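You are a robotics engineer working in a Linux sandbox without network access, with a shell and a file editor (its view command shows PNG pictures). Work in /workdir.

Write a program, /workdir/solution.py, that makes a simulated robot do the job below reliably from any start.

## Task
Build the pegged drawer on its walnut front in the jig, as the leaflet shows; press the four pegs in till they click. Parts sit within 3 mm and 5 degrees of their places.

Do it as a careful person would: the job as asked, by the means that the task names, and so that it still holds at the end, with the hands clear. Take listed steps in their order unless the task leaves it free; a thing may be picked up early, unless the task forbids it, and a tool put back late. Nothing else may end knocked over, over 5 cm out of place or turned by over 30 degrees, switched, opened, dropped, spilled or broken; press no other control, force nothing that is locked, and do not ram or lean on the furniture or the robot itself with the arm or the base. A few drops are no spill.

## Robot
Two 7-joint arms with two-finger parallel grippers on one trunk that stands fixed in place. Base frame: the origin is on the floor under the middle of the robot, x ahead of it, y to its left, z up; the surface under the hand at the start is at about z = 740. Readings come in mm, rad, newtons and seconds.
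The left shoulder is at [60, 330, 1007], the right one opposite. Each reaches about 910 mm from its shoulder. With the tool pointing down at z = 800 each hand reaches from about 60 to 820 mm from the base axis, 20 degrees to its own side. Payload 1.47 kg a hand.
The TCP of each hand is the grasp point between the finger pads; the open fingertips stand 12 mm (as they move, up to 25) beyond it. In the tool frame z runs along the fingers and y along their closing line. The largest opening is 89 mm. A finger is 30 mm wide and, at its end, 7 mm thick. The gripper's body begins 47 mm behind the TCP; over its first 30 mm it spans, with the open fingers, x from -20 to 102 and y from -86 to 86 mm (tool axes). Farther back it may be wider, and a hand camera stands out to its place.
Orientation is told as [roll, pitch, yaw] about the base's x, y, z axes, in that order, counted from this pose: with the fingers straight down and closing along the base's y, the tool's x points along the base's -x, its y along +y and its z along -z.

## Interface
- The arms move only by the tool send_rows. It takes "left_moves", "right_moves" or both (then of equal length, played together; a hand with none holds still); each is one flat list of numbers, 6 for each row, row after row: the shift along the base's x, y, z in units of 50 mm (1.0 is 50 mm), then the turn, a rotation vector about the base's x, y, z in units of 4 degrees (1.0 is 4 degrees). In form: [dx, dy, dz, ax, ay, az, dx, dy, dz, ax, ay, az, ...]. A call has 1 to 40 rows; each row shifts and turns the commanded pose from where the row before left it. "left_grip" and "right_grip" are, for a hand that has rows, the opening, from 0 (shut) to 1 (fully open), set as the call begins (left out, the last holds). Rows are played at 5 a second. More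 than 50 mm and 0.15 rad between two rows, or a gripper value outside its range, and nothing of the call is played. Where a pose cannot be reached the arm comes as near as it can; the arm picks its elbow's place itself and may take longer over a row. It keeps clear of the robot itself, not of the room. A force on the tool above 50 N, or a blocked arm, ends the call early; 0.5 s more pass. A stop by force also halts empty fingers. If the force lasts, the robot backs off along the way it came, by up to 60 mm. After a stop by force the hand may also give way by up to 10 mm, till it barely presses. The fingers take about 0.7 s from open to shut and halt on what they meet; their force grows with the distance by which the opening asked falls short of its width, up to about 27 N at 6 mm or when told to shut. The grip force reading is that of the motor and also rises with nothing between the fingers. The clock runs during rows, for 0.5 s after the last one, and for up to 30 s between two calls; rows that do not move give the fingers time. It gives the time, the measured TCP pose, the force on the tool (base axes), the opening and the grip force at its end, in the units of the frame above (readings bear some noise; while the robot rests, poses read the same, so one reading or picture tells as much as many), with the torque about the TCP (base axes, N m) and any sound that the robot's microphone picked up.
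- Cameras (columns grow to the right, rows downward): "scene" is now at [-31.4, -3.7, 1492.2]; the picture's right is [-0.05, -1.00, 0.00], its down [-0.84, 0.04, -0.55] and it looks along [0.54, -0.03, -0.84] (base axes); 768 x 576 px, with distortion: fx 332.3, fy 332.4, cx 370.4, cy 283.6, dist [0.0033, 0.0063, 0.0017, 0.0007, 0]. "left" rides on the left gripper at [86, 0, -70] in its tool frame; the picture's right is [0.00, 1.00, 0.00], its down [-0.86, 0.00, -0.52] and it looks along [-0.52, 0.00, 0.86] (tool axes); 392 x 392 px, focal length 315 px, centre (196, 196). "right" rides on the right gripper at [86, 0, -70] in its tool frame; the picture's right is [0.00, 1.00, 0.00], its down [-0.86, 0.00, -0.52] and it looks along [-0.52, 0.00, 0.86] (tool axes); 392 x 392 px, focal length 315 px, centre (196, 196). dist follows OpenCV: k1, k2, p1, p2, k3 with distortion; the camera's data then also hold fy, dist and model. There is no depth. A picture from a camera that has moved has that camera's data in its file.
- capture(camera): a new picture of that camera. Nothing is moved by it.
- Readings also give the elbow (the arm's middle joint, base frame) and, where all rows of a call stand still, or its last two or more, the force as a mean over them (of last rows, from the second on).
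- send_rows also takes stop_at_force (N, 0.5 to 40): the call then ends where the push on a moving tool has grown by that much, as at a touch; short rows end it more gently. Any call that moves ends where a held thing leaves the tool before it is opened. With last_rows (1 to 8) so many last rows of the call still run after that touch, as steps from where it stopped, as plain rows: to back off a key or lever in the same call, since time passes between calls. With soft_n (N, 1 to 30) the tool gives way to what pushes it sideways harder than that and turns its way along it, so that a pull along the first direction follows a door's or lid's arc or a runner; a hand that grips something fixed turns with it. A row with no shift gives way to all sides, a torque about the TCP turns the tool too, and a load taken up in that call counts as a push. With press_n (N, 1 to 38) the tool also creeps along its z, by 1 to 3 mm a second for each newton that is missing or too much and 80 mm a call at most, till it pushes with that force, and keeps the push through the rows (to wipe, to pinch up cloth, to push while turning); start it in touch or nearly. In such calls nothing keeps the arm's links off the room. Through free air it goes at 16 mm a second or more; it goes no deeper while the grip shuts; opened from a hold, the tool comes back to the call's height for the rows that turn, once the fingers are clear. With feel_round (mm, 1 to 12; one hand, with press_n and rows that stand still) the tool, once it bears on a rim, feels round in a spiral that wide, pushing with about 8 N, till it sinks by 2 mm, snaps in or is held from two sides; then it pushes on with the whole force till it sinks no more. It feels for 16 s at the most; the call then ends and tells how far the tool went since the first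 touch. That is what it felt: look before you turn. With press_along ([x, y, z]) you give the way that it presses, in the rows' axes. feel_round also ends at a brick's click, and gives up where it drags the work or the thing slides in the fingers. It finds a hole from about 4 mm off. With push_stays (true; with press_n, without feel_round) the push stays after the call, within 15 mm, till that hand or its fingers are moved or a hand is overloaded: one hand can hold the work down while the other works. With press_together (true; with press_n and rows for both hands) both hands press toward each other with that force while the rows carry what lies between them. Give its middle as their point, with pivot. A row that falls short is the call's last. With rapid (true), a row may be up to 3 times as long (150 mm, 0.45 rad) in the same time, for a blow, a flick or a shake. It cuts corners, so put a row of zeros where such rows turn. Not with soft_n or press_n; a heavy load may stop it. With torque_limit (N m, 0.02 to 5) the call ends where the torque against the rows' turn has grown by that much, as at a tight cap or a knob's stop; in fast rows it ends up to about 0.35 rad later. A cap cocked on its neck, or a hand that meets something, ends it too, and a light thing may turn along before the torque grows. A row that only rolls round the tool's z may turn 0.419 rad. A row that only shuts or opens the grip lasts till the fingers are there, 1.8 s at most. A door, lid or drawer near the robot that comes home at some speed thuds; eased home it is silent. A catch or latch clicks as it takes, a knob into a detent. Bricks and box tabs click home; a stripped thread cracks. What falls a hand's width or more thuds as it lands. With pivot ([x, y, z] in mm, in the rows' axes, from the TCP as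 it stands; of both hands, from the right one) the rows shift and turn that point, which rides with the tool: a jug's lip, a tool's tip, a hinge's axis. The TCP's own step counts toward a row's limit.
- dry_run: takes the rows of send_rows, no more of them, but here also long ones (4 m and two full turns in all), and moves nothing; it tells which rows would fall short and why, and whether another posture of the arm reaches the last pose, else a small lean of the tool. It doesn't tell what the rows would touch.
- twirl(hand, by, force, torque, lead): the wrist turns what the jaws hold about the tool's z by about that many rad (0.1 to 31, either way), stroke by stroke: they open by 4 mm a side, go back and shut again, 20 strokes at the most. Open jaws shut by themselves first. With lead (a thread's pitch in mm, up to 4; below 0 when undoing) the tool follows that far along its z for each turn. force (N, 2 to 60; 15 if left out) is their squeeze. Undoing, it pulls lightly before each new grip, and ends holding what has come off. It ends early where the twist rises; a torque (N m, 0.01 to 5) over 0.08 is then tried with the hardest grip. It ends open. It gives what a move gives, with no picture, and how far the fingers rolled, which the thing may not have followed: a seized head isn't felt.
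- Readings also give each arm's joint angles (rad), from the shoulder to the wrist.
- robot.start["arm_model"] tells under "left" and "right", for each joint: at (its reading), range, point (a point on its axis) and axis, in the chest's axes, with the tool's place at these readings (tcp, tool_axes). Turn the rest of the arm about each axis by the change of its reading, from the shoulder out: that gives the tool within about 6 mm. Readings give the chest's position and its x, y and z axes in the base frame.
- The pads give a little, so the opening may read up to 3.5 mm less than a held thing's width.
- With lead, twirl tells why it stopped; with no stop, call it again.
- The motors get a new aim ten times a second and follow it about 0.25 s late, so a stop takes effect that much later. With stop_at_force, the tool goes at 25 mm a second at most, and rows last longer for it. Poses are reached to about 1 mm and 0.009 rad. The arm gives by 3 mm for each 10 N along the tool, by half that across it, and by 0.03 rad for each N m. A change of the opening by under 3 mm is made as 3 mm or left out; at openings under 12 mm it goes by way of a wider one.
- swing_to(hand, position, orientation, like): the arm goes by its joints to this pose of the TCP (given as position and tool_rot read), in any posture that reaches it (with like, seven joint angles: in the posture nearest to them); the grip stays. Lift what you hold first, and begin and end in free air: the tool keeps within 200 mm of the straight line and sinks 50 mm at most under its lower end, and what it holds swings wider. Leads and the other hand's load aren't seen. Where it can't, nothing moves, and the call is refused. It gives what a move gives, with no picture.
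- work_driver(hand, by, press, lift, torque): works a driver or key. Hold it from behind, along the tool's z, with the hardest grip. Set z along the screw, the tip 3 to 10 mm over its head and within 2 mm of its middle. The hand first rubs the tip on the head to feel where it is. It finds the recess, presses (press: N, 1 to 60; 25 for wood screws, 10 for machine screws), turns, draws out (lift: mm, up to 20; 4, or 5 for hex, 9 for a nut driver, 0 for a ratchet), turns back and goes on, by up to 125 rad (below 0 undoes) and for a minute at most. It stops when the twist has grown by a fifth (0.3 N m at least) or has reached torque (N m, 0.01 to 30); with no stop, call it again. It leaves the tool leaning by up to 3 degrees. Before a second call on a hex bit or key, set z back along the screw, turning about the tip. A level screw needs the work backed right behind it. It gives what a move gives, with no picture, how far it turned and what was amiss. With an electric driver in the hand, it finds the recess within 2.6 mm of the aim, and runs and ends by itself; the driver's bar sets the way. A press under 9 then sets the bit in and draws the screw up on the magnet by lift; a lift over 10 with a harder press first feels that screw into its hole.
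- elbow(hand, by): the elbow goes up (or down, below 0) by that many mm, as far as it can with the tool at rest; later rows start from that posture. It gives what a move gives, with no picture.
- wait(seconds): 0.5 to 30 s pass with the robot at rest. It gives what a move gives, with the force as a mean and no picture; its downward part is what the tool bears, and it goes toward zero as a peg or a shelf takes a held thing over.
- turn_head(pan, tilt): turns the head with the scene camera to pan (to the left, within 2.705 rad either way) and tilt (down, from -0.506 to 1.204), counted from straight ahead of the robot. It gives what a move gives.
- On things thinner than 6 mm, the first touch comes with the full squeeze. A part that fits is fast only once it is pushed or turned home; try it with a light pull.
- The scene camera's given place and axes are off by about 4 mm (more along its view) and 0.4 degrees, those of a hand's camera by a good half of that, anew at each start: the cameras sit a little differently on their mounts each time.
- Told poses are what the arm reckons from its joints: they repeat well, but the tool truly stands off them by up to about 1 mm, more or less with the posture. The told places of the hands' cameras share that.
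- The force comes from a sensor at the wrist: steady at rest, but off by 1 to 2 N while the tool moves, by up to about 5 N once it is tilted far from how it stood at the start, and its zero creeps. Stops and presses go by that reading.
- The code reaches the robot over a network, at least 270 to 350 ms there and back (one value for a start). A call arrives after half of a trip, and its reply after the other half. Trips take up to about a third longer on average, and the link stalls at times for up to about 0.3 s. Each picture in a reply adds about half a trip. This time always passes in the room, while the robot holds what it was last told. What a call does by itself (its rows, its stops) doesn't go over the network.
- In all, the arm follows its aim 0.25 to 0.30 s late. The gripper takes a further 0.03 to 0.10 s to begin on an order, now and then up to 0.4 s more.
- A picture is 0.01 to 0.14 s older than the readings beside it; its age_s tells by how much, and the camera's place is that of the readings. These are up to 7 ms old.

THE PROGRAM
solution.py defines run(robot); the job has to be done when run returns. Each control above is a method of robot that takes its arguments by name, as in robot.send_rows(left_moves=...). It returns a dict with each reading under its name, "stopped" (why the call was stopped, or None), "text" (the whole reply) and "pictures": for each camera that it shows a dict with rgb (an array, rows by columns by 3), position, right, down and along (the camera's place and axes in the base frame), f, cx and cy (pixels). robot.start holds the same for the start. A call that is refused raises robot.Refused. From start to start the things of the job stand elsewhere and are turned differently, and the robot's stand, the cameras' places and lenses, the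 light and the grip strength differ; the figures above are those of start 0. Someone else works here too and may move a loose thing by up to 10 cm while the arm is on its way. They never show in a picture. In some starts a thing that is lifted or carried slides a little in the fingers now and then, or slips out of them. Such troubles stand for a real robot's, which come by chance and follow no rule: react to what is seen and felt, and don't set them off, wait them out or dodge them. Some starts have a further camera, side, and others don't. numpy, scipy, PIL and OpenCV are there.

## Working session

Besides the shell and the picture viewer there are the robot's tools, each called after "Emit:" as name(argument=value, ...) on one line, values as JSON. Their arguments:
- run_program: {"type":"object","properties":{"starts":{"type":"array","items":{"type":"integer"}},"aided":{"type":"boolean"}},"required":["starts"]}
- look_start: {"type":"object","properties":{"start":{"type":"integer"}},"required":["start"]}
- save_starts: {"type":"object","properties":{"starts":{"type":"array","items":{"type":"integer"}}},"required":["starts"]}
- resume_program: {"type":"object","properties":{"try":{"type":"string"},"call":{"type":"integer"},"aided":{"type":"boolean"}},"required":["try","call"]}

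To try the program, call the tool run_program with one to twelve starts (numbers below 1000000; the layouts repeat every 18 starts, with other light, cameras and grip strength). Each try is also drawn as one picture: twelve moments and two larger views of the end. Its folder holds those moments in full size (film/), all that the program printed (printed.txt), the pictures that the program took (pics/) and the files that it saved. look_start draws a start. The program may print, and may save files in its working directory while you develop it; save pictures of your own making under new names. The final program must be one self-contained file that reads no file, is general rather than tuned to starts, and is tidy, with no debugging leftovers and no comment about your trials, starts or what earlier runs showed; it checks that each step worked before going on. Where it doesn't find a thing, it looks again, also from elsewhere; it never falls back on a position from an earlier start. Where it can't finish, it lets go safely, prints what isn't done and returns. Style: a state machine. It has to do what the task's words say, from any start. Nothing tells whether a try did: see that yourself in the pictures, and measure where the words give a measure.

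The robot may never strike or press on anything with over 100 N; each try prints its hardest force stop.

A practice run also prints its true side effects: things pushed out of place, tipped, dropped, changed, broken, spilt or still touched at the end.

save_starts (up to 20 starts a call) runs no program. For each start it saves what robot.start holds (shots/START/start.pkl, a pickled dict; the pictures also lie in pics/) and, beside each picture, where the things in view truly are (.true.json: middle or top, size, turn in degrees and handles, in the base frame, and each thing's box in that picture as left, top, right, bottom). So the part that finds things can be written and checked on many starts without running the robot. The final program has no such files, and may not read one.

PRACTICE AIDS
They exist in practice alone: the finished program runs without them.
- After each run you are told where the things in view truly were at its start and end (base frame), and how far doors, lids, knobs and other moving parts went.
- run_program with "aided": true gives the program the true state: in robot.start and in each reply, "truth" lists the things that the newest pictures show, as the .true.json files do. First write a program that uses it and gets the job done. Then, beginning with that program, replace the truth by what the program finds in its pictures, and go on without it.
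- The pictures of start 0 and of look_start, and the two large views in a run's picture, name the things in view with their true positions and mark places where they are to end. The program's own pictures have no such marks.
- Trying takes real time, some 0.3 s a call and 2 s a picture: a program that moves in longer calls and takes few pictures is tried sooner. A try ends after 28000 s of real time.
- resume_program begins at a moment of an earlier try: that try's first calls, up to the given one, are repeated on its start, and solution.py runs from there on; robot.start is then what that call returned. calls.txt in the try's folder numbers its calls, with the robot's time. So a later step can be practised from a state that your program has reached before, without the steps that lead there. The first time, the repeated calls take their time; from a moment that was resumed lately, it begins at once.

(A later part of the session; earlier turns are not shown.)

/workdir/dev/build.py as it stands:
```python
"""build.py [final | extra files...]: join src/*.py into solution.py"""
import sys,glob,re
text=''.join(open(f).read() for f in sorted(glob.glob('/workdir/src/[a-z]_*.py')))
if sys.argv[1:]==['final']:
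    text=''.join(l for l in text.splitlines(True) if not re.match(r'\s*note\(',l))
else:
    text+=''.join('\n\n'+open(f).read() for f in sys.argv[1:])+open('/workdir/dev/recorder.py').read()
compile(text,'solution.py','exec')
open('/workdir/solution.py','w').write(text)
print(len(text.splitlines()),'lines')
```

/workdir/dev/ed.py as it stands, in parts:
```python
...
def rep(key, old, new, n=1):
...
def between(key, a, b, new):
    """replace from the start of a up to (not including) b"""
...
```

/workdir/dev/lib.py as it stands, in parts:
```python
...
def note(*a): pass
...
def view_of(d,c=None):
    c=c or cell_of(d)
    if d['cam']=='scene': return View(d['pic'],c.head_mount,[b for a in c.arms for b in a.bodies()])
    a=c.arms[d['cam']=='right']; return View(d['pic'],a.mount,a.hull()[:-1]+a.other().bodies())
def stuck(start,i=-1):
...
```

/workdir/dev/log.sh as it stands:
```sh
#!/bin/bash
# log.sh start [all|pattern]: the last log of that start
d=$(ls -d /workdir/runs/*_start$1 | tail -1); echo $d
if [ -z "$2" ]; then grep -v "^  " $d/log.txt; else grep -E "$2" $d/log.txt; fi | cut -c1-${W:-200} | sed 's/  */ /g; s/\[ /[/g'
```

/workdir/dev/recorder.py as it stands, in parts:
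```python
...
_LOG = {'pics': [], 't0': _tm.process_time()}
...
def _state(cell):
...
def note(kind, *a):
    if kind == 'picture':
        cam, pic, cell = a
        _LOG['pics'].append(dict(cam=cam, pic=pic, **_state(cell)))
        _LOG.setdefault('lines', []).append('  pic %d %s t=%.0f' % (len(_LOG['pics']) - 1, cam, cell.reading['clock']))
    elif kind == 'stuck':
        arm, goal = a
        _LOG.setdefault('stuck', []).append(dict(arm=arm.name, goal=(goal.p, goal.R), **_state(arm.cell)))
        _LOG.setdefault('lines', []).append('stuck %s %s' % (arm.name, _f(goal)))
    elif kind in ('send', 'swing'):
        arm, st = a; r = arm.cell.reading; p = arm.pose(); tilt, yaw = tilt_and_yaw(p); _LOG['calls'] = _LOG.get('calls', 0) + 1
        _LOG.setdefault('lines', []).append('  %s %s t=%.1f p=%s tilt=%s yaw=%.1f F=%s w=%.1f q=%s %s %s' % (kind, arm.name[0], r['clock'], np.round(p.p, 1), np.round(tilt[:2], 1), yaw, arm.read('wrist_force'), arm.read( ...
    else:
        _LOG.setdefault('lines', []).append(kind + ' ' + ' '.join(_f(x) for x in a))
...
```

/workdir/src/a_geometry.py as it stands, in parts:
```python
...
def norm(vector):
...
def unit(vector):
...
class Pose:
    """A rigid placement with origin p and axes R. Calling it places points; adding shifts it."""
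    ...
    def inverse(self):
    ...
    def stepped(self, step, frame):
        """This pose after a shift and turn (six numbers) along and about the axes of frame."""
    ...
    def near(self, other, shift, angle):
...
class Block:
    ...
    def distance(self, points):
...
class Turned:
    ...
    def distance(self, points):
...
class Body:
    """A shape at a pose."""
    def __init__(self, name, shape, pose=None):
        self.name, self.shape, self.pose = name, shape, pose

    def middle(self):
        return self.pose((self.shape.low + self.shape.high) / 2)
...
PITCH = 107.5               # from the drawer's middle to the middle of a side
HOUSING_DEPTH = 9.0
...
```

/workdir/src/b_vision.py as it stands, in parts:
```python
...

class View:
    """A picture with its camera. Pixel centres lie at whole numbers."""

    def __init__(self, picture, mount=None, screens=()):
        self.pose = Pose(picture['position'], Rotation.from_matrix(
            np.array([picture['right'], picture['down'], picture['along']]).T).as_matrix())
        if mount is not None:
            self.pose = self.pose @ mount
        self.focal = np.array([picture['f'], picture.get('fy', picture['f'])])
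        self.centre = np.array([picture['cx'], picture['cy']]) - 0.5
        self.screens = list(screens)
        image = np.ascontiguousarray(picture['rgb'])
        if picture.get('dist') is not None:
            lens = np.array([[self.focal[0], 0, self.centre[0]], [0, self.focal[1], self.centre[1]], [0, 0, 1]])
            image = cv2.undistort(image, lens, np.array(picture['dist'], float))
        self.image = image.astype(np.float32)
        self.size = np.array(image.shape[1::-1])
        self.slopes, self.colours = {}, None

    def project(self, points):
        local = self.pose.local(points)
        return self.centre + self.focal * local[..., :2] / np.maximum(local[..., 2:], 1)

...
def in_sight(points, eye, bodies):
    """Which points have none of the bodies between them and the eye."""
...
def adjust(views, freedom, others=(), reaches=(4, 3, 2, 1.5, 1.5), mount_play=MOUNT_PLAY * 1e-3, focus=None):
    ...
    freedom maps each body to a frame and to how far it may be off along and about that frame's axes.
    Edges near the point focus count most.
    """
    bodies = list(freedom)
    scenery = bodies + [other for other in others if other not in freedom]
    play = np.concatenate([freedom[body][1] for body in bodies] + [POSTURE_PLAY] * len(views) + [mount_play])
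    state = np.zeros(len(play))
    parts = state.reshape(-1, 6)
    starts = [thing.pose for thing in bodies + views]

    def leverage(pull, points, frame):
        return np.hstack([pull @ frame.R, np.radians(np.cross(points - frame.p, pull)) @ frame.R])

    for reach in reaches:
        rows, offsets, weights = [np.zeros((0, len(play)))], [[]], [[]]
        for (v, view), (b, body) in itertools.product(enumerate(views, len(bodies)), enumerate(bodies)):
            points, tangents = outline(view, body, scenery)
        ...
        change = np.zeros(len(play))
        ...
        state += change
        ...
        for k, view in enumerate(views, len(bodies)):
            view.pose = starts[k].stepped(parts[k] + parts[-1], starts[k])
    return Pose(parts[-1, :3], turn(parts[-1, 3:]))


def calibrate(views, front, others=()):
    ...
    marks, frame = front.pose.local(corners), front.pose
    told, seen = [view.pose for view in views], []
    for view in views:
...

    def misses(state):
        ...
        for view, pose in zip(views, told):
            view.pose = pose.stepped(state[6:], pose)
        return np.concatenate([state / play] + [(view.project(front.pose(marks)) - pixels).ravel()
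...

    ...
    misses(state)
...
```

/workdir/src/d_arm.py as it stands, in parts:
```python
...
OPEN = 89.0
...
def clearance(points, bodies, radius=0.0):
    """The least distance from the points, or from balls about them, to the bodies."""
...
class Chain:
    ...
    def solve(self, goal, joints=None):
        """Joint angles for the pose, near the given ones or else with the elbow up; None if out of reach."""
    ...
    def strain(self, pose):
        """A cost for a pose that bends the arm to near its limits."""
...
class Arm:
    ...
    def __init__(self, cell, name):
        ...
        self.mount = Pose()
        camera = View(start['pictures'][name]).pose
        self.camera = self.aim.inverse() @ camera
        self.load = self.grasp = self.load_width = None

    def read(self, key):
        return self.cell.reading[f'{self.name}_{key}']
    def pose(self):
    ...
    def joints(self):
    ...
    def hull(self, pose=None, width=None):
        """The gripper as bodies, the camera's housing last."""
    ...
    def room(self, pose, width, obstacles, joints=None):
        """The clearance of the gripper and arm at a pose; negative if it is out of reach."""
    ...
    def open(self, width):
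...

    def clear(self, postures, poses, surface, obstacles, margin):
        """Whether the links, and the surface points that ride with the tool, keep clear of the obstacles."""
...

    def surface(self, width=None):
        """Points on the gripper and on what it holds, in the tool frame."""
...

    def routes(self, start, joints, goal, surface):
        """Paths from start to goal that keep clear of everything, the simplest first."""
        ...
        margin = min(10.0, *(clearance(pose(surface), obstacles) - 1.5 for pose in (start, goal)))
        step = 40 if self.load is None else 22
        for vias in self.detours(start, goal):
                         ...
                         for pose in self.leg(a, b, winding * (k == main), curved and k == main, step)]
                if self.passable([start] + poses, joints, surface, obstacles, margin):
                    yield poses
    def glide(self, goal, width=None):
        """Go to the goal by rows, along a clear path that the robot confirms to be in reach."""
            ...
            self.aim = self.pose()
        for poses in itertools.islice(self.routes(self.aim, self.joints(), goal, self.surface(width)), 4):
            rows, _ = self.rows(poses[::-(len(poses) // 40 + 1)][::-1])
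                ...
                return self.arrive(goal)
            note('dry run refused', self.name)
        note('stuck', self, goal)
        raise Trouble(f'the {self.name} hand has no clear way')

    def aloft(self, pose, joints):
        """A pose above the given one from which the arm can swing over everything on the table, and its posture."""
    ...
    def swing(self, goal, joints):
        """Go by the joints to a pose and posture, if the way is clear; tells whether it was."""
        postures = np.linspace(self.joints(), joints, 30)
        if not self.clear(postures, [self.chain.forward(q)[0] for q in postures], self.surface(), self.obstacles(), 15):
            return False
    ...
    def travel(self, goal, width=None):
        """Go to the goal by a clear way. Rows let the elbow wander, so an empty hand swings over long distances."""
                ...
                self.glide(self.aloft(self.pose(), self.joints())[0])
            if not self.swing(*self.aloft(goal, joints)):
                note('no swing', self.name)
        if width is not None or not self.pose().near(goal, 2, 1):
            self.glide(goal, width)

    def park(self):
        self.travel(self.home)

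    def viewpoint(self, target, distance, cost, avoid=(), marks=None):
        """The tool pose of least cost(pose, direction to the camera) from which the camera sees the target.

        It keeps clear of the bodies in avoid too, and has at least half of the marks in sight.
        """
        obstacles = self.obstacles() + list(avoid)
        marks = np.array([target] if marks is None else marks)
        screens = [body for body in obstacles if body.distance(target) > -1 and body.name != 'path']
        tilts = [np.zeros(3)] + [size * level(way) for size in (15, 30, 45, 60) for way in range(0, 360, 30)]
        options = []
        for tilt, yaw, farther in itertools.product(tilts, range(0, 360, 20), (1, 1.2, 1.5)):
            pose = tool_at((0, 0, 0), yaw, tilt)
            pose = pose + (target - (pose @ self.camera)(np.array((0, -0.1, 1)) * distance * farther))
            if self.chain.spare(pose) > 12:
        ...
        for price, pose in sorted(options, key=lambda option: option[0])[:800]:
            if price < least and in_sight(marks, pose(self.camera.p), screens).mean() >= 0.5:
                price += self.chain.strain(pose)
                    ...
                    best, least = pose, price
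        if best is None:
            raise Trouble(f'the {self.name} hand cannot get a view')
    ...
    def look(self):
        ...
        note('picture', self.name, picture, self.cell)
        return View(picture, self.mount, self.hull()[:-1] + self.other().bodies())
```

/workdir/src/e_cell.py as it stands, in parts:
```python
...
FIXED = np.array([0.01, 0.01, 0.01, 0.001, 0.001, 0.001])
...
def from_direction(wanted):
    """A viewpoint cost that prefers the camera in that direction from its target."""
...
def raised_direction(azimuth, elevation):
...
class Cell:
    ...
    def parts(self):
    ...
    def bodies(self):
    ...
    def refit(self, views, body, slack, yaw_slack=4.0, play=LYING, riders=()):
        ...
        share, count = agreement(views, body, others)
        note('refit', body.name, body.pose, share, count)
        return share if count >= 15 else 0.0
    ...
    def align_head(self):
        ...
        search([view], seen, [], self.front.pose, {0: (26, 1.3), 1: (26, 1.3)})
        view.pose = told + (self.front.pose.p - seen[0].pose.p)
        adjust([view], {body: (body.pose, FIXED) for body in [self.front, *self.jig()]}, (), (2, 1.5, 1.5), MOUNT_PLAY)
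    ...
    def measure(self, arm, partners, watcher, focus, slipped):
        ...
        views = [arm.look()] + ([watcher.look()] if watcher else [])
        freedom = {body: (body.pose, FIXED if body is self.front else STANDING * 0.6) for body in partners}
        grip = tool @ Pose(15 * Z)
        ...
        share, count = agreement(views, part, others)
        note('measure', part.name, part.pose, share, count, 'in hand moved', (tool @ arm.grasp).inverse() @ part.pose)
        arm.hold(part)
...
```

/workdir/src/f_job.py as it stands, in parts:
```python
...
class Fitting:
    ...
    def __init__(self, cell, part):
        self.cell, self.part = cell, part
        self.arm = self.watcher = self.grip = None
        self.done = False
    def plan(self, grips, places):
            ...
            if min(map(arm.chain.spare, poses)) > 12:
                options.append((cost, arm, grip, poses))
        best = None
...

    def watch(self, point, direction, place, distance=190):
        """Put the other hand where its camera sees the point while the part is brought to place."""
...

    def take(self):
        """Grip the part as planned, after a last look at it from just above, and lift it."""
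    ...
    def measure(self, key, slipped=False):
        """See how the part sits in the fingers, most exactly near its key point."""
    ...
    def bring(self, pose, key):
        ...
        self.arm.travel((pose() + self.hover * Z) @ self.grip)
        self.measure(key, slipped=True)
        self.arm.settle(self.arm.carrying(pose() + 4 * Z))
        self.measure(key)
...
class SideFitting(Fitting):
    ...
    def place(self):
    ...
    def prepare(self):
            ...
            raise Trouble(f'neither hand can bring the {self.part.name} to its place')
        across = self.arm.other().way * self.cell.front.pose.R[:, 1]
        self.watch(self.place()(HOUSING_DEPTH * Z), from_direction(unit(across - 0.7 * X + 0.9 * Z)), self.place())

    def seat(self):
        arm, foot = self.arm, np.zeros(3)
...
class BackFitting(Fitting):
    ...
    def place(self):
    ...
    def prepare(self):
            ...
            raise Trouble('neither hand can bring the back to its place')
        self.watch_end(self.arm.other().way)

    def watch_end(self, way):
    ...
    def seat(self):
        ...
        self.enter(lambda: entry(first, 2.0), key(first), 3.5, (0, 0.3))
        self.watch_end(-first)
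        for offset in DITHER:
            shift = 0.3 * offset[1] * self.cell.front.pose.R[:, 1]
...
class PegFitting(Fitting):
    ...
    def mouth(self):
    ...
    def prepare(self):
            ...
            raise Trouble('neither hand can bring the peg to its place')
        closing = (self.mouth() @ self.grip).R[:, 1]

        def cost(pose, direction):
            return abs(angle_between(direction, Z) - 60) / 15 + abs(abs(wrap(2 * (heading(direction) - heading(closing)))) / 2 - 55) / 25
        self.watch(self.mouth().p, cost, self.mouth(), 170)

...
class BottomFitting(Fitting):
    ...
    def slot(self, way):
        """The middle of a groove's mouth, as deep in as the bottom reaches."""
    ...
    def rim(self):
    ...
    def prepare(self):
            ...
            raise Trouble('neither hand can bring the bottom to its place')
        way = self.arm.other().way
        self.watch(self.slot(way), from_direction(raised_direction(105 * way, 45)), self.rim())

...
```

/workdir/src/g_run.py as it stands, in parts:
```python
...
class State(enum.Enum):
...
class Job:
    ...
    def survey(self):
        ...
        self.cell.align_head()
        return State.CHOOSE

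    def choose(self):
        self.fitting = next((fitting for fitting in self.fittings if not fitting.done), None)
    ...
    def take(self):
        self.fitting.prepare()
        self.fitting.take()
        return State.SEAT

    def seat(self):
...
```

View /workdir/tmp/m.png

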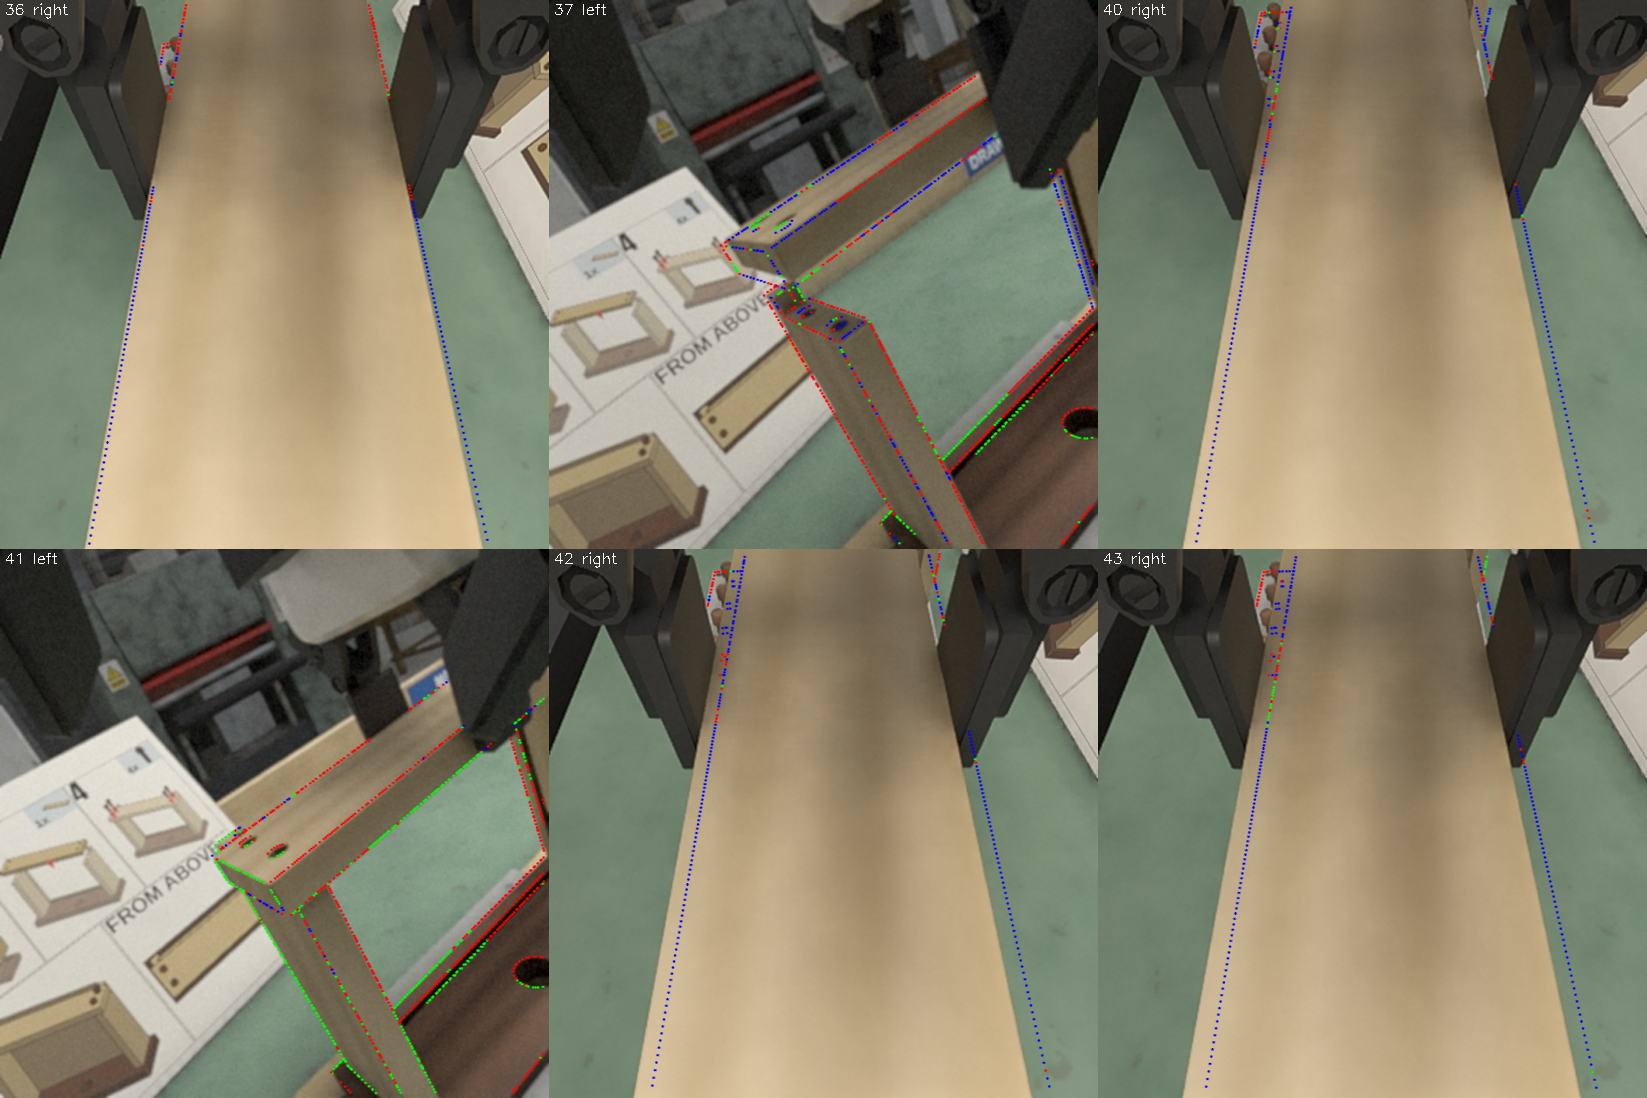

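```bash
cd /workdir; cat > tmp/e.py <<'E'
import sys; sys.path.insert(0,'/workdir/dev')
from ed import *
between('b','class View:','        self.focal =','''class View:
    """A picture with its camera, which truly stands a small step (slack) off its told pose."""

    def __init__(self, picture, mount=None, screens=()):
        axes = Rotation.from_matrix(np.array([picture['right'], picture['down'], picture['along']]).T).as_matrix()
        self.place(Pose(picture['position'], axes) @ (mount or Pose()))
''')
rep('b','''    def project(self, points):''','''    def place(self, told, slack=np.zeros(6)):
        self.told, self.slack, self.pose = told, np.array(slack), told.stepped(slack, told)

    def project(self, points):''')
rep('b','''    starts = [thing.pose for thing in bodies + views]
''','''    parts[len(bodies):-1] = [view.slack for view in views]
    starts = [body.pose for body in bodies] + [view.told for view in views]
''')
rep('b','''            view.pose = starts[k].stepped(parts[k] + parts[-1], starts[k])''','''            view.place(starts[k].stepped(parts[-1], starts[k]), parts[k])''')
rep('b','told, seen = [view.pose for view in views], []','told, seen = [view.told for view in views], []')
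rep('b','view.pose = pose.stepped(state[6:], pose)','view.place(pose.stepped(state[6:], pose))')
rep('e','view.pose = told + (self.front.pose.p - seen[0].pose.p)','view.place(told + (self.front.pose.p - seen[0].pose.p))')
between('d','''        return View(picture, self.mount, self.hull()''',None,'''        last, self.view = self.view, View(picture, self.mount, self.hull()[:-1] + self.other().bodies())
        if last and last.told.near(self.view.told, 70, 8):
            self.view.place(self.view.told, last.slack)
        return self.view
''')
between('d','''        camera = View(start['pictures'][name]).pose''','''        self.load = self.grasp''','''        self.view = View(start['pictures'][name])
        self.camera = self.aim.inverse() @ self.view.pose
''')
between('d','    def viewpoint(','        tilts = [np','''    def sight(self, pose, marks, screens):
        """The share of the marks that the camera sees from a tool pose, with the fingers open."""
        camera = pose @ self.camera
        local = camera.local(marks)
        framed = abs(local[:, :2]).max(1) < 0.56 * local[:, 2]
        return np.sum(in_sight(marks[framed], camera.p, screens + self.hull(pose, OPEN)[:-2])) / len(marks)

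    def viewpoint(self, target, distance, cost, avoid=(), marks=None):
        """The tool pose of least cost(pose, direction to the camera) from which the camera sees the marks about a target.

        It keeps clear of the bodies in avoid too.
        """
        obstacles = self.obstacles() + list(avoid)
        marks = np.array([target] if marks is None else marks)
        screens = [body for body in obstacles if body.distance(target) > -1 and body.name != 'path']
''')
between('d','''            if price < least and in_sight(''','        if best is None:','''            if price < least:
                price += self.chain.strain(pose)
            if price < least:
                share = self.sight(pose, marks, screens)
                price += 4 * (1 - share)
                if share >= 0.4 and price < least and self.room(pose, OPEN, obstacles) > 20:
                    best, least = pose, price
''')
between('f','    def watch(self','        try:','''    def watch(self, points, direction, place, distance=190):
        """Put the other hand where its camera sees the points while the part is brought to place."""
        other, point = self.arm.other(), np.mean(points, axis=0)
        ahead = [body for height in (0, self.hover) for body in self.arm.bodies((place + height * Z) @ self.grip, self.opening)]
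        ahead += [Body('path', self.part.shape, place + height * Z) for height in (0, self.hover)]
        marks = np.vstack([spot + 12 * np.vstack([np.eye(3), -np.eye(3)[:2]]) + 3 * Z for spot in points])
''')
rep('f','self.watch(self.place()(HOUSING_DEPTH * Z),','self.watch([self.place()(HOUSING_DEPTH * Z)],')
rep('f','self.watch(self.mouth().p,','self.watch([self.mouth().p],')
rep('f','self.watch(self.slot(way),','self.watch([self.slot(way)],')
between('f','        self.watch_end(self.arm.other().way)','    def seat(','''        near_edges = [self.place()((-35, way * PITCH, -10)) for way in (1, -1)]
        self.watch(near_edges, from_direction(raised_direction(180, 35)), self.place(), 260)

''')
rep('f','        self.watch_end(-first)\n','')
rep('e','''        freedom = {body: (body.pose, FIXED if body is self.front''','''        for body in partners:
            body.pose = body.rest or body.pose
        freedom = {body: (body.pose, FIXED if body is self.front''')
rep('a','''        self.name, self.shape, self.pose = name, shape, pose
''','''        self.name, self.shape, self.pose = name, shape, pose
        self.rest = None    # the pose at which a part was last seen to sit in the drawer
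''')
rep('g','''        return State.CHOOSE

    def recover''','''        self.fitting.part.rest = self.fitting.part.pose
        return State.CHOOSE

    def recover''')
E
python3 tmp/e.py && python3 dev/build.py; sed -i "s/    a=c.arms\[d\['cam'\]=='right'\]; return View(d\['pic'\],a.mount,a.hull()\[:-1\]+a.other().bodies())/    a=c.arms[d['cam']=='right']; v=View(d['pic'],a.mount,a.hull()[:-1]+a.other().bodies())\n    if d.get('slack') is not None: v.place(v.told,d['slack'])\n    return v/" dev/lib.py
python3 - <<'E'
p='/workdir/dev/recorder.py'; s=open(p).read()
s=s.replace("""    elif kind == 'stuck':""","""    elif kind == 'fitted':
        cell, views = a
        for v in views:
            for d in _LOG['pics'][-6:]:
                if np.array_equal(d['pic']['rgb'][200], v.image[200]): d.update(poses=_state(cell)['poses'], slack=v.slack)
    elif kind == 'stuck':""")
open(p,'w').write(s)
import sys; sys.path.insert(0,'/workdir/dev')
from ed import *
rep('e',"        note('measure',","        note('fitted', self, views)\n        note('measure',")
rep('e',"        note('refit',","        note('fitted', self, views)\n        note('refit',")
E
python3 dev/build.py
```

```text
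1799 lines
1806 lines
```

Emit:
run_program(starts=[10])

```text
start 10: the program ran to its end; ended at 330 s after 166 calls; force stops 0; side effects: none; picture: runs/025_start10/film.png
truly, at the start (base frame, mm): left maple side middle [465.0, 265.0, 832.0], turned -90.0 degrees; right maple side middle [465.0, 195.0, 831.0], turned -90.0 degrees; housed maple back middle [349.0, -430.0, 748.0], turned -127.0 degrees; sliding plywood bottom middle [478.0, -360.0, 835.0], turned -90.0 degrees; button peg middle [330.0, 284.0, 763.0], turned -90.0 degrees; button peg middle [330.0, 248.0, 763.0], turned -90.0 degrees; button peg middle [330.0, 212.0, 763.0], turned -90.0 degrees; button peg middle [330.0, 176.0, 763.0], turned -90.0 degrees; leaflet middle [694.0, 199.0, 873.0], turned -81.0 degrees; grooved drawer front middle [430.0, -50.0, 761.0], turned -90.0 degrees
truly, at the end (base frame, mm): left maple side middle [435.0, 57.0, 847.0], turned -90.0 degrees; right maple side middle [435.0, -158.0, 846.0], turned -90.0 degrees; housed maple back middle [427.0, -50.0, 925.0], turned -90.0 degrees; sliding plywood bottom middle [478.0, -360.0, 835.0], turned -90.0 degrees; button peg middle [330.0, 284.0, 763.0], turned -90.0 degrees; button peg middle [330.0, 248.0, 763.0], turned -90.0 degrees; button peg middle [330.0, 212.0, 763.0], turned -90.0 degrees; button peg middle [330.0, 176.0, 763.0], turned -90.0 degrees; grooved drawer front middle [430.0, -50.0, 761.0], turned -90.0 degrees; leaflet middle [694.0, 199.0, 873.0], turned -81.0 degrees
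take: the right hand has no clear way
cpu 60 s, 46 pictures, 84 moves
```

```bash
cd /workdir; W=200 dev/log.sh 10 | sed -n '/measure back/,$p'
```

```text
measure back [425.94 -52.77 967.11 -1.9 -0.32 -0.45] 0.79 699 in hand moved [-0.34 -2.82 -5.31 0.11 -0.32 -0.24]
measure back [426.08 -49.93 945.14 -1.96 0.28 -0.52] 0.79 671 in hand moved [0.44 1.05 0.46 0.05 0.09 -0. ]
measure back [425.6 -51.09 937.38 -1.97 -0.22 -0.02] 0.82 672 in hand moved [-0.01 -0.26 -0.86 -0.12 0.03 0.04]
enter back [-0.19 0.23 -3.96] [-0.1, 0.4, -0.9]
measure back [426.33 -52.05 934.46 -0.04 -0.32 -0.07] 0.85 663 in hand moved [0.06 0.01 0.65 -0.07 -0.22 -0.05]
second end [-0.69 -0.07 -3.21] [-0.99 -0.44 -3.3 ] [0.1, 0.2, -1.3]
measure back [427.46 -51.48 932.68 0.04 -0.26 -0.12] 0.87 648 in hand moved [0.13 0.07 0.12 0.08 0.06 0. ]
back off by [-0.28 0.31 -0.11 0.04 -0.36 -0.2 ] (np.float64(0.8736196319018404), 815)
refit rack [329.97 229.01 740.72 0.05 -0.15 -0.39] 0.90 436
plan peg right 0.87 [0. 0. 50. 155.88 -90. 0. ]
no swing right
stuck right [329.38 174.93 824.67 -155.47 90.47 -0.17]
TROUBLE the right hand has no clear way
```

```bash
cd /workdir; cat > tmp/e.py <<'E'
import sys; sys.path.insert(0,'/workdir/dev')
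from ed import *
between('d','    def clear(self','    def surface(','''    def clear(self, postures, poses, surface, margins):
        """Whether the links keep clear of the bodies in margins, and the tool's surface points by each body's margin."""
        centres, radii = (np.concatenate(part) for part in zip(*map(self.chain.links, postures)))
        trail = np.array([pose(surface) for pose in poses])
        trail = np.concatenate([trail, (trail[1:] + trail[:-1]) / 2])
        middles, size = trail.mean(1), norm(surface - surface.mean(0)).max()
        return clearance(centres, margins, radii) > 0 and all(
            body.distance(trail[body.distance(middles) < size + margin]).min(initial=np.inf) >= margin
            for body, margin in margins.items())

    def passable(self, poses, surface, margins):
        """Whether the arm can follow the poses and touches nothing on the way."""
        postures = [self.joints()]
        for pose in poses:
            postures.append(self.chain.solve(pose, postures[-1]))
            if postures[-1] is None or abs(postures[-1] - postures[-2]).max() > 0.6:
                return False
        return self.clear(postures, poses, surface, margins)

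''')
between('d','    def routes(self','        step = 40','''    def routes(self, start, goal, surface):
        """Paths from start to goal that keep clear of everything, the simplest first."""
        margins = {body: min(10.0, clearance(start(surface), [body]) - 1.5, max(clearance(goal(surface), [body]) - 1.5, -3))
                   for body in self.obstacles()}
        if any(body.name == self.other().name and clearance(goal(surface), [body]) < 10 for body in margins):
            return
''')
rep('d','self.passable([start] + poses, joints, surface, obstacles, margin)','self.passable([start] + poses, surface, margins)')
rep('d','self.routes(self.aim, self.joints(), goal,','self.routes(self.aim, goal,')
rep('d','self.surface(), self.obstacles(), 15):','self.surface(), dict.fromkeys(self.obstacles(), 15)):')
rep('d','''            note('dry run refused', self.name)
''','''            note('dry run refused', self.name)
        if self.other().make_way():
            return self.glide(goal, width)
''')
rep('d','''            if not self.swing(*self.aloft(goal, joints)):
                note('no swing', self.name)
''','''            if not self.swing(*self.aloft(goal, joints)) and self.other().make_way():
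                self.swing(*self.aloft(goal, joints))
''')
rep('d','''    def park(self):
        self.travel(self.home)
''','''    def park(self):
        self.yielding = True
        try:
            self.travel(self.home)
        finally:
            self.yielding = False

    def make_way(self):
        """Park an idle hand for the sake of the other one; tells whether it moved."""
        idle = self.load is None and not self.yielding and not self.pose().near(self.home, 5, 5)
        if idle and not self.other().yielding:
            note('makes way', self.name)
            self.park()
            return True
        return False
''')
rep('d','''        self.load = self.grasp = self.load_width = None
''','''        self.load = self.grasp = self.load_width = None
        self.yielding = False
''')
rep('f','options.append((cost, arm, grip, poses))','options.append((cost + norm(self.part.pose.p - arm.chain.shoulder) / 150, arm, grip, poses))')
between('f','    def watch(self','    def take(','''    def watch(self):
        """Put the other hand where its camera sees the joint while the part is brought to it."""
        other, (points, cost, distance, place) = self.arm.other(), self.sight()
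        if self.watcher and other.pose().near(self.post, 3, 2):
            return
        poses = [place, place + self.hover * Z] + ([] if self.arm.load else [self.part.pose + self.lift * Z])
        ahead = [body for pose in poses for body in self.arm.bodies(pose @ self.grip, self.opening)]
        ahead += [Body('path', self.part.shape, pose) for pose in poses]
        marks = np.vstack([point + 12 * np.vstack([np.eye(3), -np.eye(3)[:2]]) + 3 * Z for point in points])
        self.watcher = None
        try:
            self.post = other.viewpoint(np.mean(points, axis=0), distance, cost, ahead, marks)
            other.travel(self.post, OPEN)
            self.watcher = other
        except Trouble as trouble:
            note('no watcher', trouble)
            other.park()

''')
rep('f','self.arm = self.watcher = self.grip = None','self.arm = self.grip = self.watcher = self.post = None')
rep('f','''        self.measure(key, slipped=True)
        self.arm.settle''','''        self.watch()
        self.measure(key, slipped=True)
        self.arm.settle''')
rep('f','''        across = self.arm.other().way * self.cell.front.pose.R[:, 1]
        self.watch([self.place()(HOUSING_DEPTH * Z)], from_direction(unit(across - 0.7 * X + 0.9 * Z)), self.place())
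''','''
    def sight(self):
        return [self.place()(HOUSING_DEPTH * Z)], from_direction(raised_direction(125 * self.arm.other().way, 36)), 190, self.place()
''')
rep('f','''        near_edges = [''','''
    def sight(self):
        near_edges = [''')
rep('f','self.watch(near_edges, from_direction(raised_direction(180, 35)), self.place(), 260)','return near_edges, from_direction(raised_direction(180, 35)), 260, self.place()')
rep('f','''        closing = (self.mouth()''','''
    def sight(self):
        closing = (self.mouth()''')
rep('f','self.watch([self.mouth().p], cost, self.mouth(), 170)','return [self.mouth().p], cost, 170, self.mouth()')
rep('f','''        way = self.arm.other().way
        self.watch([self.slot(way)], from_direction(raised_direction(105 * way, 45)), self.rim())''','''
    def sight(self):
        way = self.arm.other().way
        return [self.slot(way)], from_direction(raised_direction(105 * way, 45)), 190, self.rim()''')
rep('g','''        self.fitting.prepare()
''','''        self.fitting.prepare()
        self.fitting.watcher = None
        self.fitting.watch()
''')
E
python3 tmp/e.py && python3 dev/build.py
```

```text
1838 lines
```

Emit:
run_program(starts=[10])

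```text
start 10: the program ran to its end; ended at 787 s after 445 calls; force stops 0; side effects: none; picture: runs/026_start10/film.png
truly, at the start (base frame, mm): left maple side middle [465.0, 265.0, 832.0], turned -90.0 degrees; right maple side middle [465.0, 195.0, 831.0], turned -90.0 degrees; housed maple back middle [349.0, -430.0, 748.0], turned -127.0 degrees; sliding plywood bottom middle [478.0, -360.0, 835.0], turned -90.0 degrees; button peg middle [330.0, 284.0, 763.0], turned -90.0 degrees; button peg middle [330.0, 248.0, 763.0], turned -90.0 degrees; button peg middle [330.0, 212.0, 763.0], turned -90.0 degrees; button peg middle [330.0, 176.0, 763.0], turned -90.0 degrees; leaflet middle [694.0, 199.0, 873.0], turned -81.0 degrees; grooved drawer front middle [430.0, -50.0, 761.0], turned -90.0 degrees
truly, at the end (base frame, mm): left maple side middle [435.0, 57.0, 847.0], turned -90.0 degrees; right maple side middle [436.0, -158.0, 846.0], turned -90.0 degrees; housed maple back middle [427.0, -50.0, 925.0], turned -90.0 degrees; sliding plywood bottom middle [459.0, -50.0, 852.0], turned -90.0 degrees; button peg middle [415.0, 57.0, 924.0], turned -91.0 degrees; button peg middle [443.0, 57.0, 923.0], turned -88.0 degrees; button peg middle [444.0, -158.0, 932.0], turned -117.0 degrees; button peg middle [416.0, -158.0, 926.0], turned -87.0 degrees
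cpu 99 s, 111 pictures, 266 moves
```

```bash
cd /workdir; W=200 dev/log.sh 10 | sed -n '/measure back/,$p'
```

```text
measure back [426.63 -53.3 968.96 -1.4 -0.07 -0.88] 0.84 679 in hand moved [0.08 -1.88 -2.65 0.03 -0.19 -0.09]
measure back [425.32 -50.49 945.3 -1.47 -0.07 -0.87] 0.80 660 in hand moved [-0.22 0.81 -0.24 -0.07 0. 0.01]
measure back [425.2 -51.16 938.43 -1.96 -0.05 -0.38] 0.83 650 in hand moved [0.37 0.4 0.44 -0.03 0.03 0.03]
enter back [-0.22 0.28 -2.99] [-0.2, 0.4, -1.6]
measure back [426.18 -51.98 933.54 -0.23 -0.27 -0.31] 0.88 666 in hand moved [-0.13 -0.81 -0.67 -0.04 -0.22 -0.1 ]
second end [-1.56 -0.13 -3.76] [-1.07 -0.55 -4.66] [-0.3, 0.4, -1.3]
measure back [427.38 -51.66 932.87 0.07 0.24 -0.36] 0.88 641 in hand moved [0.3 0.17 0.44 0.01 -0.01 0. ]
back off by [-0.34 0.25 -0.07 0.04 -0.27 -0.28] (np.float64(0.8712871287128713), 808)
refit rack [329.62 228.98 740.83 0.05 -0.15 -0.36] 0.89 429
plan peg left 4.41 [0. 0. 50. 90. -155.88 -0. ]
refit peg [330.05 174.35 744.79 0.04 -0. -0.36] 0.53 55
measure peg [416.13 -157.5 953.99 2.45 -1.5 -0.12] 0.70 111 in hand moved [1.01 1.59 0.3 2.6 -1.25 0. ]
measure peg [415.8 -159. 935.31 -0.64 0.52 -0.18] 0.69 108 in hand moved [-0.06 0.08 -0.45 -1.11 0.87 -0.01]
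measure peg [415.46 -158.58 927.73 0.32 -0.08 -0.18] 0.64 96 in hand moved [-0.02 -0.13 0.11 -0.03 0.31 -0. ]
enter peg [0.41 -0.03 -4.3 ] [-0.2, 0.1, -0.2]
measure peg [415.12 -158.3 921.8 1.07 -0.38 -0.17] 0.63 82 in hand moved [0.16 0.28 0.07 0.75 -0.3 0.01]
refit peg [415.91 -157.64 908.93 0.15 -0.29 -0.36] 0.52 73
peg off by [0.84 0.71 -23.77]
refit rack [330. 229.15 741.37 0.1 -0.27 -0.29] 0.99 396
plan peg left 4.59 [0. 0. 50. 90. -155.88 -0. ]
refit peg [329.7 282.38 745.44 0.12 -0.22 -0.29] 0.57 53
measure peg [418. 57.67 953.17 3. -1.84 -0.29] 0.64 115 in hand moved [1.4 0.96 0.71 2.62 -1.48 0. ]
measure peg [416.89 56.71 936.57 -0.05 -0.07 -0.4 ] 0.72 112 in hand moved [0.22 -0.05 -0.84 -0.5 0.36 0. ]
measure peg [415.85 56.47 928.25 -0.05 0.02 -0.4 ] 0.67 100 in hand moved [0.26 0.06 -0.13 0. 0.09 0. ]
enter peg [0.3 0.33 -4.41] [-0.1, 0.0, 0.0]
measure peg [416.54 56.06 921.25 -0.74 0.53 -0.41] 0.49 72 in hand moved [0.38 0.5 -1.2 -0.69 0.51 -0.01]
refit peg [416.17 55.61 905.73 0.1 -0.37 -0.4 ] 0.71 52
peg off by [-0.27 -0.12 -26.85]
refit rack [329.93 229.07 741.65 0.15 -0.36 -0.28] 0.98 408
plan peg left 4.49 [0. 0. 50. 180. -0. 0.]
refit peg [331.52 211.06 745.54 0.08 -0.05 -0.28] 0.65 52
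measure peg [441.64 -159.93 951.37 -0.24 -3.62 -0.3 ] 0.55 119 in hand moved [-1.18 -0.93 -1.07 -0. -3.33 0.01]
measure peg [442.02 -159.42 936.64 -0.2 2.61 -0.24] 0.62 114 in hand moved [-0.66 -0.11 0.55 0.03 2.84 0. ]
measure peg [443.78 -158.89 928.69 0.27 -0.55 -0.31] 0.53 91 in hand moved [0.37 -0.06 -0.4 0.02 -0.29 0. ]
enter peg [0.33 0.21 -4.09] [-0.5, -0.1, 0.1]
measure peg [444.1 -159.69 921.74 -0.26 -2.27 -0.29] 0.51 76 in hand moved [0.43 0.35 0.53 0.11 -2.07 0.01]
refit peg [442.14 -159.72 908.66 -0.02 -0.49 -0.35] 0.55 96
peg off by [-1.24 -0.58 -24.34]
refit rack [329.75 229.24 741.84 0.2 -0.44 -0.25] 0.98 419
plan peg left 4.56 [0. 0. 50. 90. -155.88 -0. ]
refit peg [329.85 245.95 745.89 0.22 -0.46 -0.25] 0.58 53
measure peg [447.19 57.14 953.09 1.72 -1.24 -0.47] 0.68 114 in hand moved [1.47 1.73 -0.01 1.67 -0.87 -0. ]
measure peg [445.36 55.69 937.31 0.44 -0.41 -0.46] 0.59 103 in hand moved [0.37 -0.27 0.07 0.18 -0.09 -0. ]
measure peg [445.24 55.96 928.69 0.62 -0.75 -0.45] 0.64 91 in hand moved [0.14 0.5 -0.22 0.67 -0.29 0. ]
enter peg [0.49 0.13 -4.32] [-0.2, 0.1, -0.5]
measure peg [444.89 55.2 921.19 -0.45 0.18 -0.52] 0.57 83 in hand moved [-0.17 -0.05 0.01 -0.6 0.38 -0. ]
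refit peg [443.88 55.14 905.55 0.16 -0.24 -0.4 ] 0.72 53
peg off by [-1.18 -0.16 -27.39]
makes way left
refit bottom stand [476.31 -360.8 740.32 0.01 -0.04 -0.34] 0.60 259
refit bottom [474.47 -359.45 835.02 -0.12 -0.68 -0.67] 0.95 343
plan bottom right 3.53 [0. 0. 84. 127.28 -127.28 -0. ]
refit bottom [475.4 -358.67 834.84 -0.06 -0.64 -0.34] 0.95 274
measure bottom [460.05 -53.05 1052.56 -3.23 -0.38 -0.21] 0.86 434 in hand moved [0. -2.51 -2.42 -1.34 -0.08 -0.34]
measure bottom [457.98 -51.55 1027.12 -0.85 0.06 -0.25] 0.85 479 in hand moved [0.05 -1.84 -2.01 1.18 -0.03 0.08]
measure bottom [459.23 -47.53 1020.73 -0.76 0.09 -0.24] 0.84 477 in hand moved [-0.23 1.24 -0.25 1. 0.21 -0.1 ]
enter bottom [0.03 4.25 -2.43] [-0.6, 0.0, -1.3]
measure bottom [459.51 -53.13 1015.53 -0.43 0.02 -0.16] 0.87 432 in hand moved [0.1 -1.2 0.84 -0.18 -0.07 0.14]
second corner False [-0.05 -2.62 -5.4 ] [0.24 -0.84 -7.14]
measure bottom [459.11 -51.46 883.54 0.46 0.17 0. ] 0.90 302 in hand moved [0.34 -0.03 2.17 0.43 0.03 -0.07]
refit bottom [458.57 -52.09 834.23 -0.08 -0.18 0.01] 0.96 169
bottom off by [-0.44 -1.19 -19.64 -0.08 -0.18 0.32]
```

```bash
cd /workdir; W=200 dev/log.sh 10 . | sed -n '/enter peg/,/peg off/p' | grep -E "send l|peg off" | sed 's/tilt=.*F=/F=/; s/ q=\[[^]]*\]//; s/send l t=[0-9.]* p=//' | awk '{printf "%s | ", $0} /peg off/{print ""}' | cut -c1-1500
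```

```text
 [414.1 -159. 970.9] F=[-0.1, 0.1, 0.5] w=12.7 stopped in row 4 (left hand): the force on the tool changed by as m |  [414.1 -159.1 970.9] F=[-0.2, 0.1, 0.1] w=26.4  |  [414.1 -158.7 1001.6] F=[-0.4, 0.0, -0.1] w=26.4  |  [414.3 -158.6 1001.2] F=[-0.3, 0.1, -0.1] w=0.0  |  [414.5 -158. 1027.6] F=[-0.1, -0.2, -0.2] w=0.0  |  [415.3 -158.8 983.5] F=[-0.3, 0.2, 0.2] w=0.0 stopped in row 17 (left hand): the force on the tool changed by as m |  [415.1 -158.5 983.5] F=[-0.4, 0.3, 1.7] w=0.0  |  [415.2 -158.6 983.5] F=[-0.3, 0.3, 3.6] w=0.0  |  [415.6 -158.2 983.3] F=[-0.1, 0.4, 4.7] w=0.0  |  [415.3 -158.9 983.2] F=[-0.3, 0.4, 5.8] w=0.0  |  [415. -158.6 980.5] F=[0.0, 0.4, 4.4] w=0.0  |  [415.2 -158. 979. ] F=[-0.4, 0.3, 4.2] w=0.0  |  [415.1 -158.3 978.2] F=[-0.3, 0.4, 4.5] w=0.0  |  [415.1 -158.7 977.7] F=[-0.6, 0.5, 5.4] w=0.0  |  [414.6 -158.5 977.3] F=[-0.2, 0.3, 6.7] w=0.0  |  [415. -159.3 977.1] F=[-0.5, 0.5, 7.0] w=0.0  |  [414.9 -159.6 976.6] F=[-0.4, 0.5, 9.3] w=0.0  |  [415.1 -159.8 976.6] F=[-0.9, 0.6, 9.6] w=0.0  |  [415. -159.7 976.3] F=[-1.0, 0.5, 10.8] w=0.0  |  [415.3 -159.6 976. ] F=[-1.0, 0.6, 11.9] w=0.0  |  [415.4 -160.3 975.6] F=[-0.9, 0.6, 13.1] w=0.0  |  [415.1 -160.4 975.4] F=[-0.7, 0.6, 14.2] w=0.0  |  [415.5 -160.7 975.2] F=[-1.3, 0.6, 15.5] w=0.0  |  [415.4 -160.6 974.7] F=[-1.4, 0.7, 16.9] w=0.0  |  [415.1 -160.4 974.5] F=[-1.1, 0.6, 17.8] w=0.0  |  [414.9 -160. 969.3] F=[-0.6, 0.6, 12.2] w=0.0  |  [414.1 -157.9 1028. ] F=[-0.4, -0.1, 0.1] w=0.0  | peg
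 [414.9 56. 973.3] F=[-0.4, 0.1, -0.2] w=12.7 stopped in row 3 (left hand): the force on the tool changed by as muc |  [414.9 57.1 973.5] F=[-0.2, -0.2, -0.1] w=25.6  |  [415.1 58.8 1003.8] F=[-0.5, -0.1, 0.0] w=25.6  |  [415. 58.7 1003.7] F=[-0.3, 0.1, -0.1] w=0.0  |  [415.5 56.1 1028.2] F=[-0.2, 0.0, 0.0] w=0.0  |  [415.9 56.6 983.4] F=[-0.1, -0.1, -0.3] w=0.0 stopped in row 17 (left hand): the force on the tool changed by as mu |  [415.7 56.4 982.3] F=[-0.2, -0.1, -0.1] w=0.0  |  [415.7 56.5 981.1] F=[-0.2, 0.0, 0.0] w=0.0  |  [415.9 56.3 981. ] F=[-0.1, -0.2, 1.6] w=0.0  |  [415.9 56.1 980.7] F=[-0.4, -0.1, 3.6] w=0.0  |  [416.1 55.9 979.5] F=[-0.3, -0.1, 3.5] w=0.0  |  [416.2 55.6 978.4] F=[-0.3, 0.0, 3.5] w=0.0  |  [416.1 55.6 977.6] F=[-0.5, 0.2, 4.4] w=0.0  |  [416.3 56.1 977.5] F=[-0.8, -0.2, 5.3] w=0.0  |  [416.3 56. 976.9] F=[-1.0, 0.0, 6.8] w=0.0  |  [416.2 55.5 976.6] F=[-0.8, 0.3, 7.9] w=0.0  |  [416.7 55.4 976.3] F=[-1.0, 0.2, 9.3] w=0.0  |  [416.8 55.2 976.1] F=[-1.3, 0.3, 10.8] w=0.0  |  [417. 54.8 975.7] F=[-1.7, 0.4, 12.1] w=0.0  |  [417.1 54.9 975.4] F=[-2.6, 0.3, 13.9] w=0.0  |  [417.3 54.2 975.6] F=[-3.1, 0.6, 15.6] w=0.0  |  [417.1 54.1 975.1] F=[-2.0, 0.4, 16.1] w=0.0  |  [417.1 53.9 974.7] F=[-3.3, 0.4, 17.1] w=0.0  |  [416.5 55.4 968.8] F=[-1.6, 0.3, 10.9] w=0.0  |  [416.5 54.8 968. ] F=[-1.7, 0.3, 11.1] w=0.0  |  [416.5 54.6 967. ] F=[-1.7, 0.3, 11.1] w=0.0 snap |  [416.2 55.6 1027.5] F=[-0.2, -0.2, -0.2] w=0.0  | peg off by [-0.27 -0.12 -26.85] | 
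 [445.4 -158.6 971.4] F=[-0.8, 0.1, 3.4] w=12.7  |  [445.5 -157.5 968.9] F=[-0.1, 0.0, -0.2] w=26.4  |  [445.8 -157.8 998.8] F=[-0.1, -0.1, -0.2] w=26.4  |  [445.7 -157.9 999. ] F=[-0.2, -0.1, -0.4] w=0.0  |  [442.7 -159.1 1027.8] F=[-0.6, 0.0, -0.4] w=0.0  |  [443.1 -159.3 983.8] F=[-0.4, -0.1, -0.3] w=0.0 stopped in row 17 (left hand): the force on the tool changed by a |  [443.3 -159.1 983.1] F=[-0.3, -0.2, -0.2] w=0.0  |  [443.3 -159.1 983. ] F=[-0.3, -0.1, 1.6] w=0.0  |  [443.3 -159.3 983. ] F=[-0.4, 0.1, 3.2] w=0.0  |  [443.2 -159.2 982.9] F=[-0.7, -0.2, 5.6] w=0.0  |  [443. -159.8 982.9] F=[-0.6, -0.1, 6.7] w=0.0  |  [443. -159.1 979.1] F=[-0.6, -0.1, 4.2] w=0.0  |  [442.9 -159.2 978.8] F=[-0.5, 0.1, 4.4] w=0.0  |  [443. -159.3 977.4] F=[-0.7, -0.1, 4.4] w=0.0  |  [443. -159.6 977.3] F=[-0.7, 0.2, 5.7] w=0.0  |  [443. -159.4 977.1] F=[-0.8, 0.2, 6.7] w=0.0  |  [443.1 -159.9 977. ] F=[-1.0, 0.4, 8.1] w=0.0  |  [443.2 -160.2 976.8] F=[-1.2, 0.3, 9.1] w=0.0  |  [443.3 -160.5 976.3] F=[-1.3, 0.4, 10.0] w=0.0  |  [443.4 -160.6 976. ] F=[-1.4, 0.5, 11.5] w=0.0  |  [443.5 -160.7 975.8] F=[-1.5, 0.3, 12.4] w=0.0  |  [443.6 -160.8 975.6] F=[-1.7, 0.5, 13.8] w=0.0  |  [443.7 -161. 975.4] F=[-1.7, 0.4, 14.9] w=0.0  |  [444. -161.5 975.3] F=[-1.8, 0.5, 15.7] w=0.0  |  [443.5 -161. 975. ] F=[-1.7, 0.7, 17.3] w=0.0  |  [443.9 -161.4 974.7] F=[-2.0, 0.4, 18.3] w=0.0  |  [443.3 -158.8 1028.1] F=[-0.1, 0.0, -0.4] w=0.0  | peg off by [-1.24 -0.58 -24.34] | 
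 [444. 55.4 971.5] F=[-0.9, 0.1, 3.0] w=13.1  |  [443.7 55.4 969.3] F=[-0.3, -0.2, -0.4] w=25.6  |  [444. 56.4 999.7] F=[-0.2, -0.2, -0.4] w=25.6  |  [443.9 56.3 999.4] F=[-0.3, -0.2, -0.5] w=0.0  |  [444.7 54.9 1027.8] F=[-0.6, -0.1, -0.8] w=0.0  |  [444.9 55.1 977.3] F=[-0.3, -0.1, -0.4] w=0.0 stopped in row 19 (left hand): the force on the tool changed by as mu |  [444.9 55. 976.6] F=[-0.2, -0.1, -0.2] w=0.0  |  [444.9 54.9 976.4] F=[-0.5, -0.1, 1.4] w=0.0  |  [444.9 54.8 976.4] F=[-0.9, 0.0, 3.6] w=0.0  |  [445.2 54.5 976.5] F=[-1.1, 0.0, 4.9] w=0.0  |  [445.5 54.6 976.3] F=[-1.1, 0.2, 6.4] w=0.0  |  [445.4 54.3 975.5] F=[-1.1, 0.1, 7.7] w=0.0  |  [445.2 54.3 974.9] F=[-1.2, 0.3, 8.6] w=0.0  |  [445.1 54.5 974.2] F=[-1.4, 0.2, 9.6] w=0.0  |  [445.8 54.5 973.3] F=[-1.7, 0.1, 9.4] w=0.0  |  [445.3 53.9 972. ] F=[-1.5, 0.1, 9.6] w=0.0  |  [445.2 54.2 971.2] F=[-1.6, 0.3, 9.7] w=0.0  |  [445.2 53.9 970.3] F=[-1.7, 0.2, 9.5] w=0.0  |  [445.5 53.8 968.5] F=[-1.8, 0.3, 9.7] w=0.0  |  [445.1 53.7 967.7] F=[-1.7, 0.2, 9.6] w=0.0  |  [445.8 53.4 966.3] F=[-2.0, 0.2, 9.9] w=0.0 snap |  [445.1 55.1 1028.1] F=[-0.1, -0.1, -0.7] w=0.0  | peg off by [-1.18 -0.16 -27.39] | 
```

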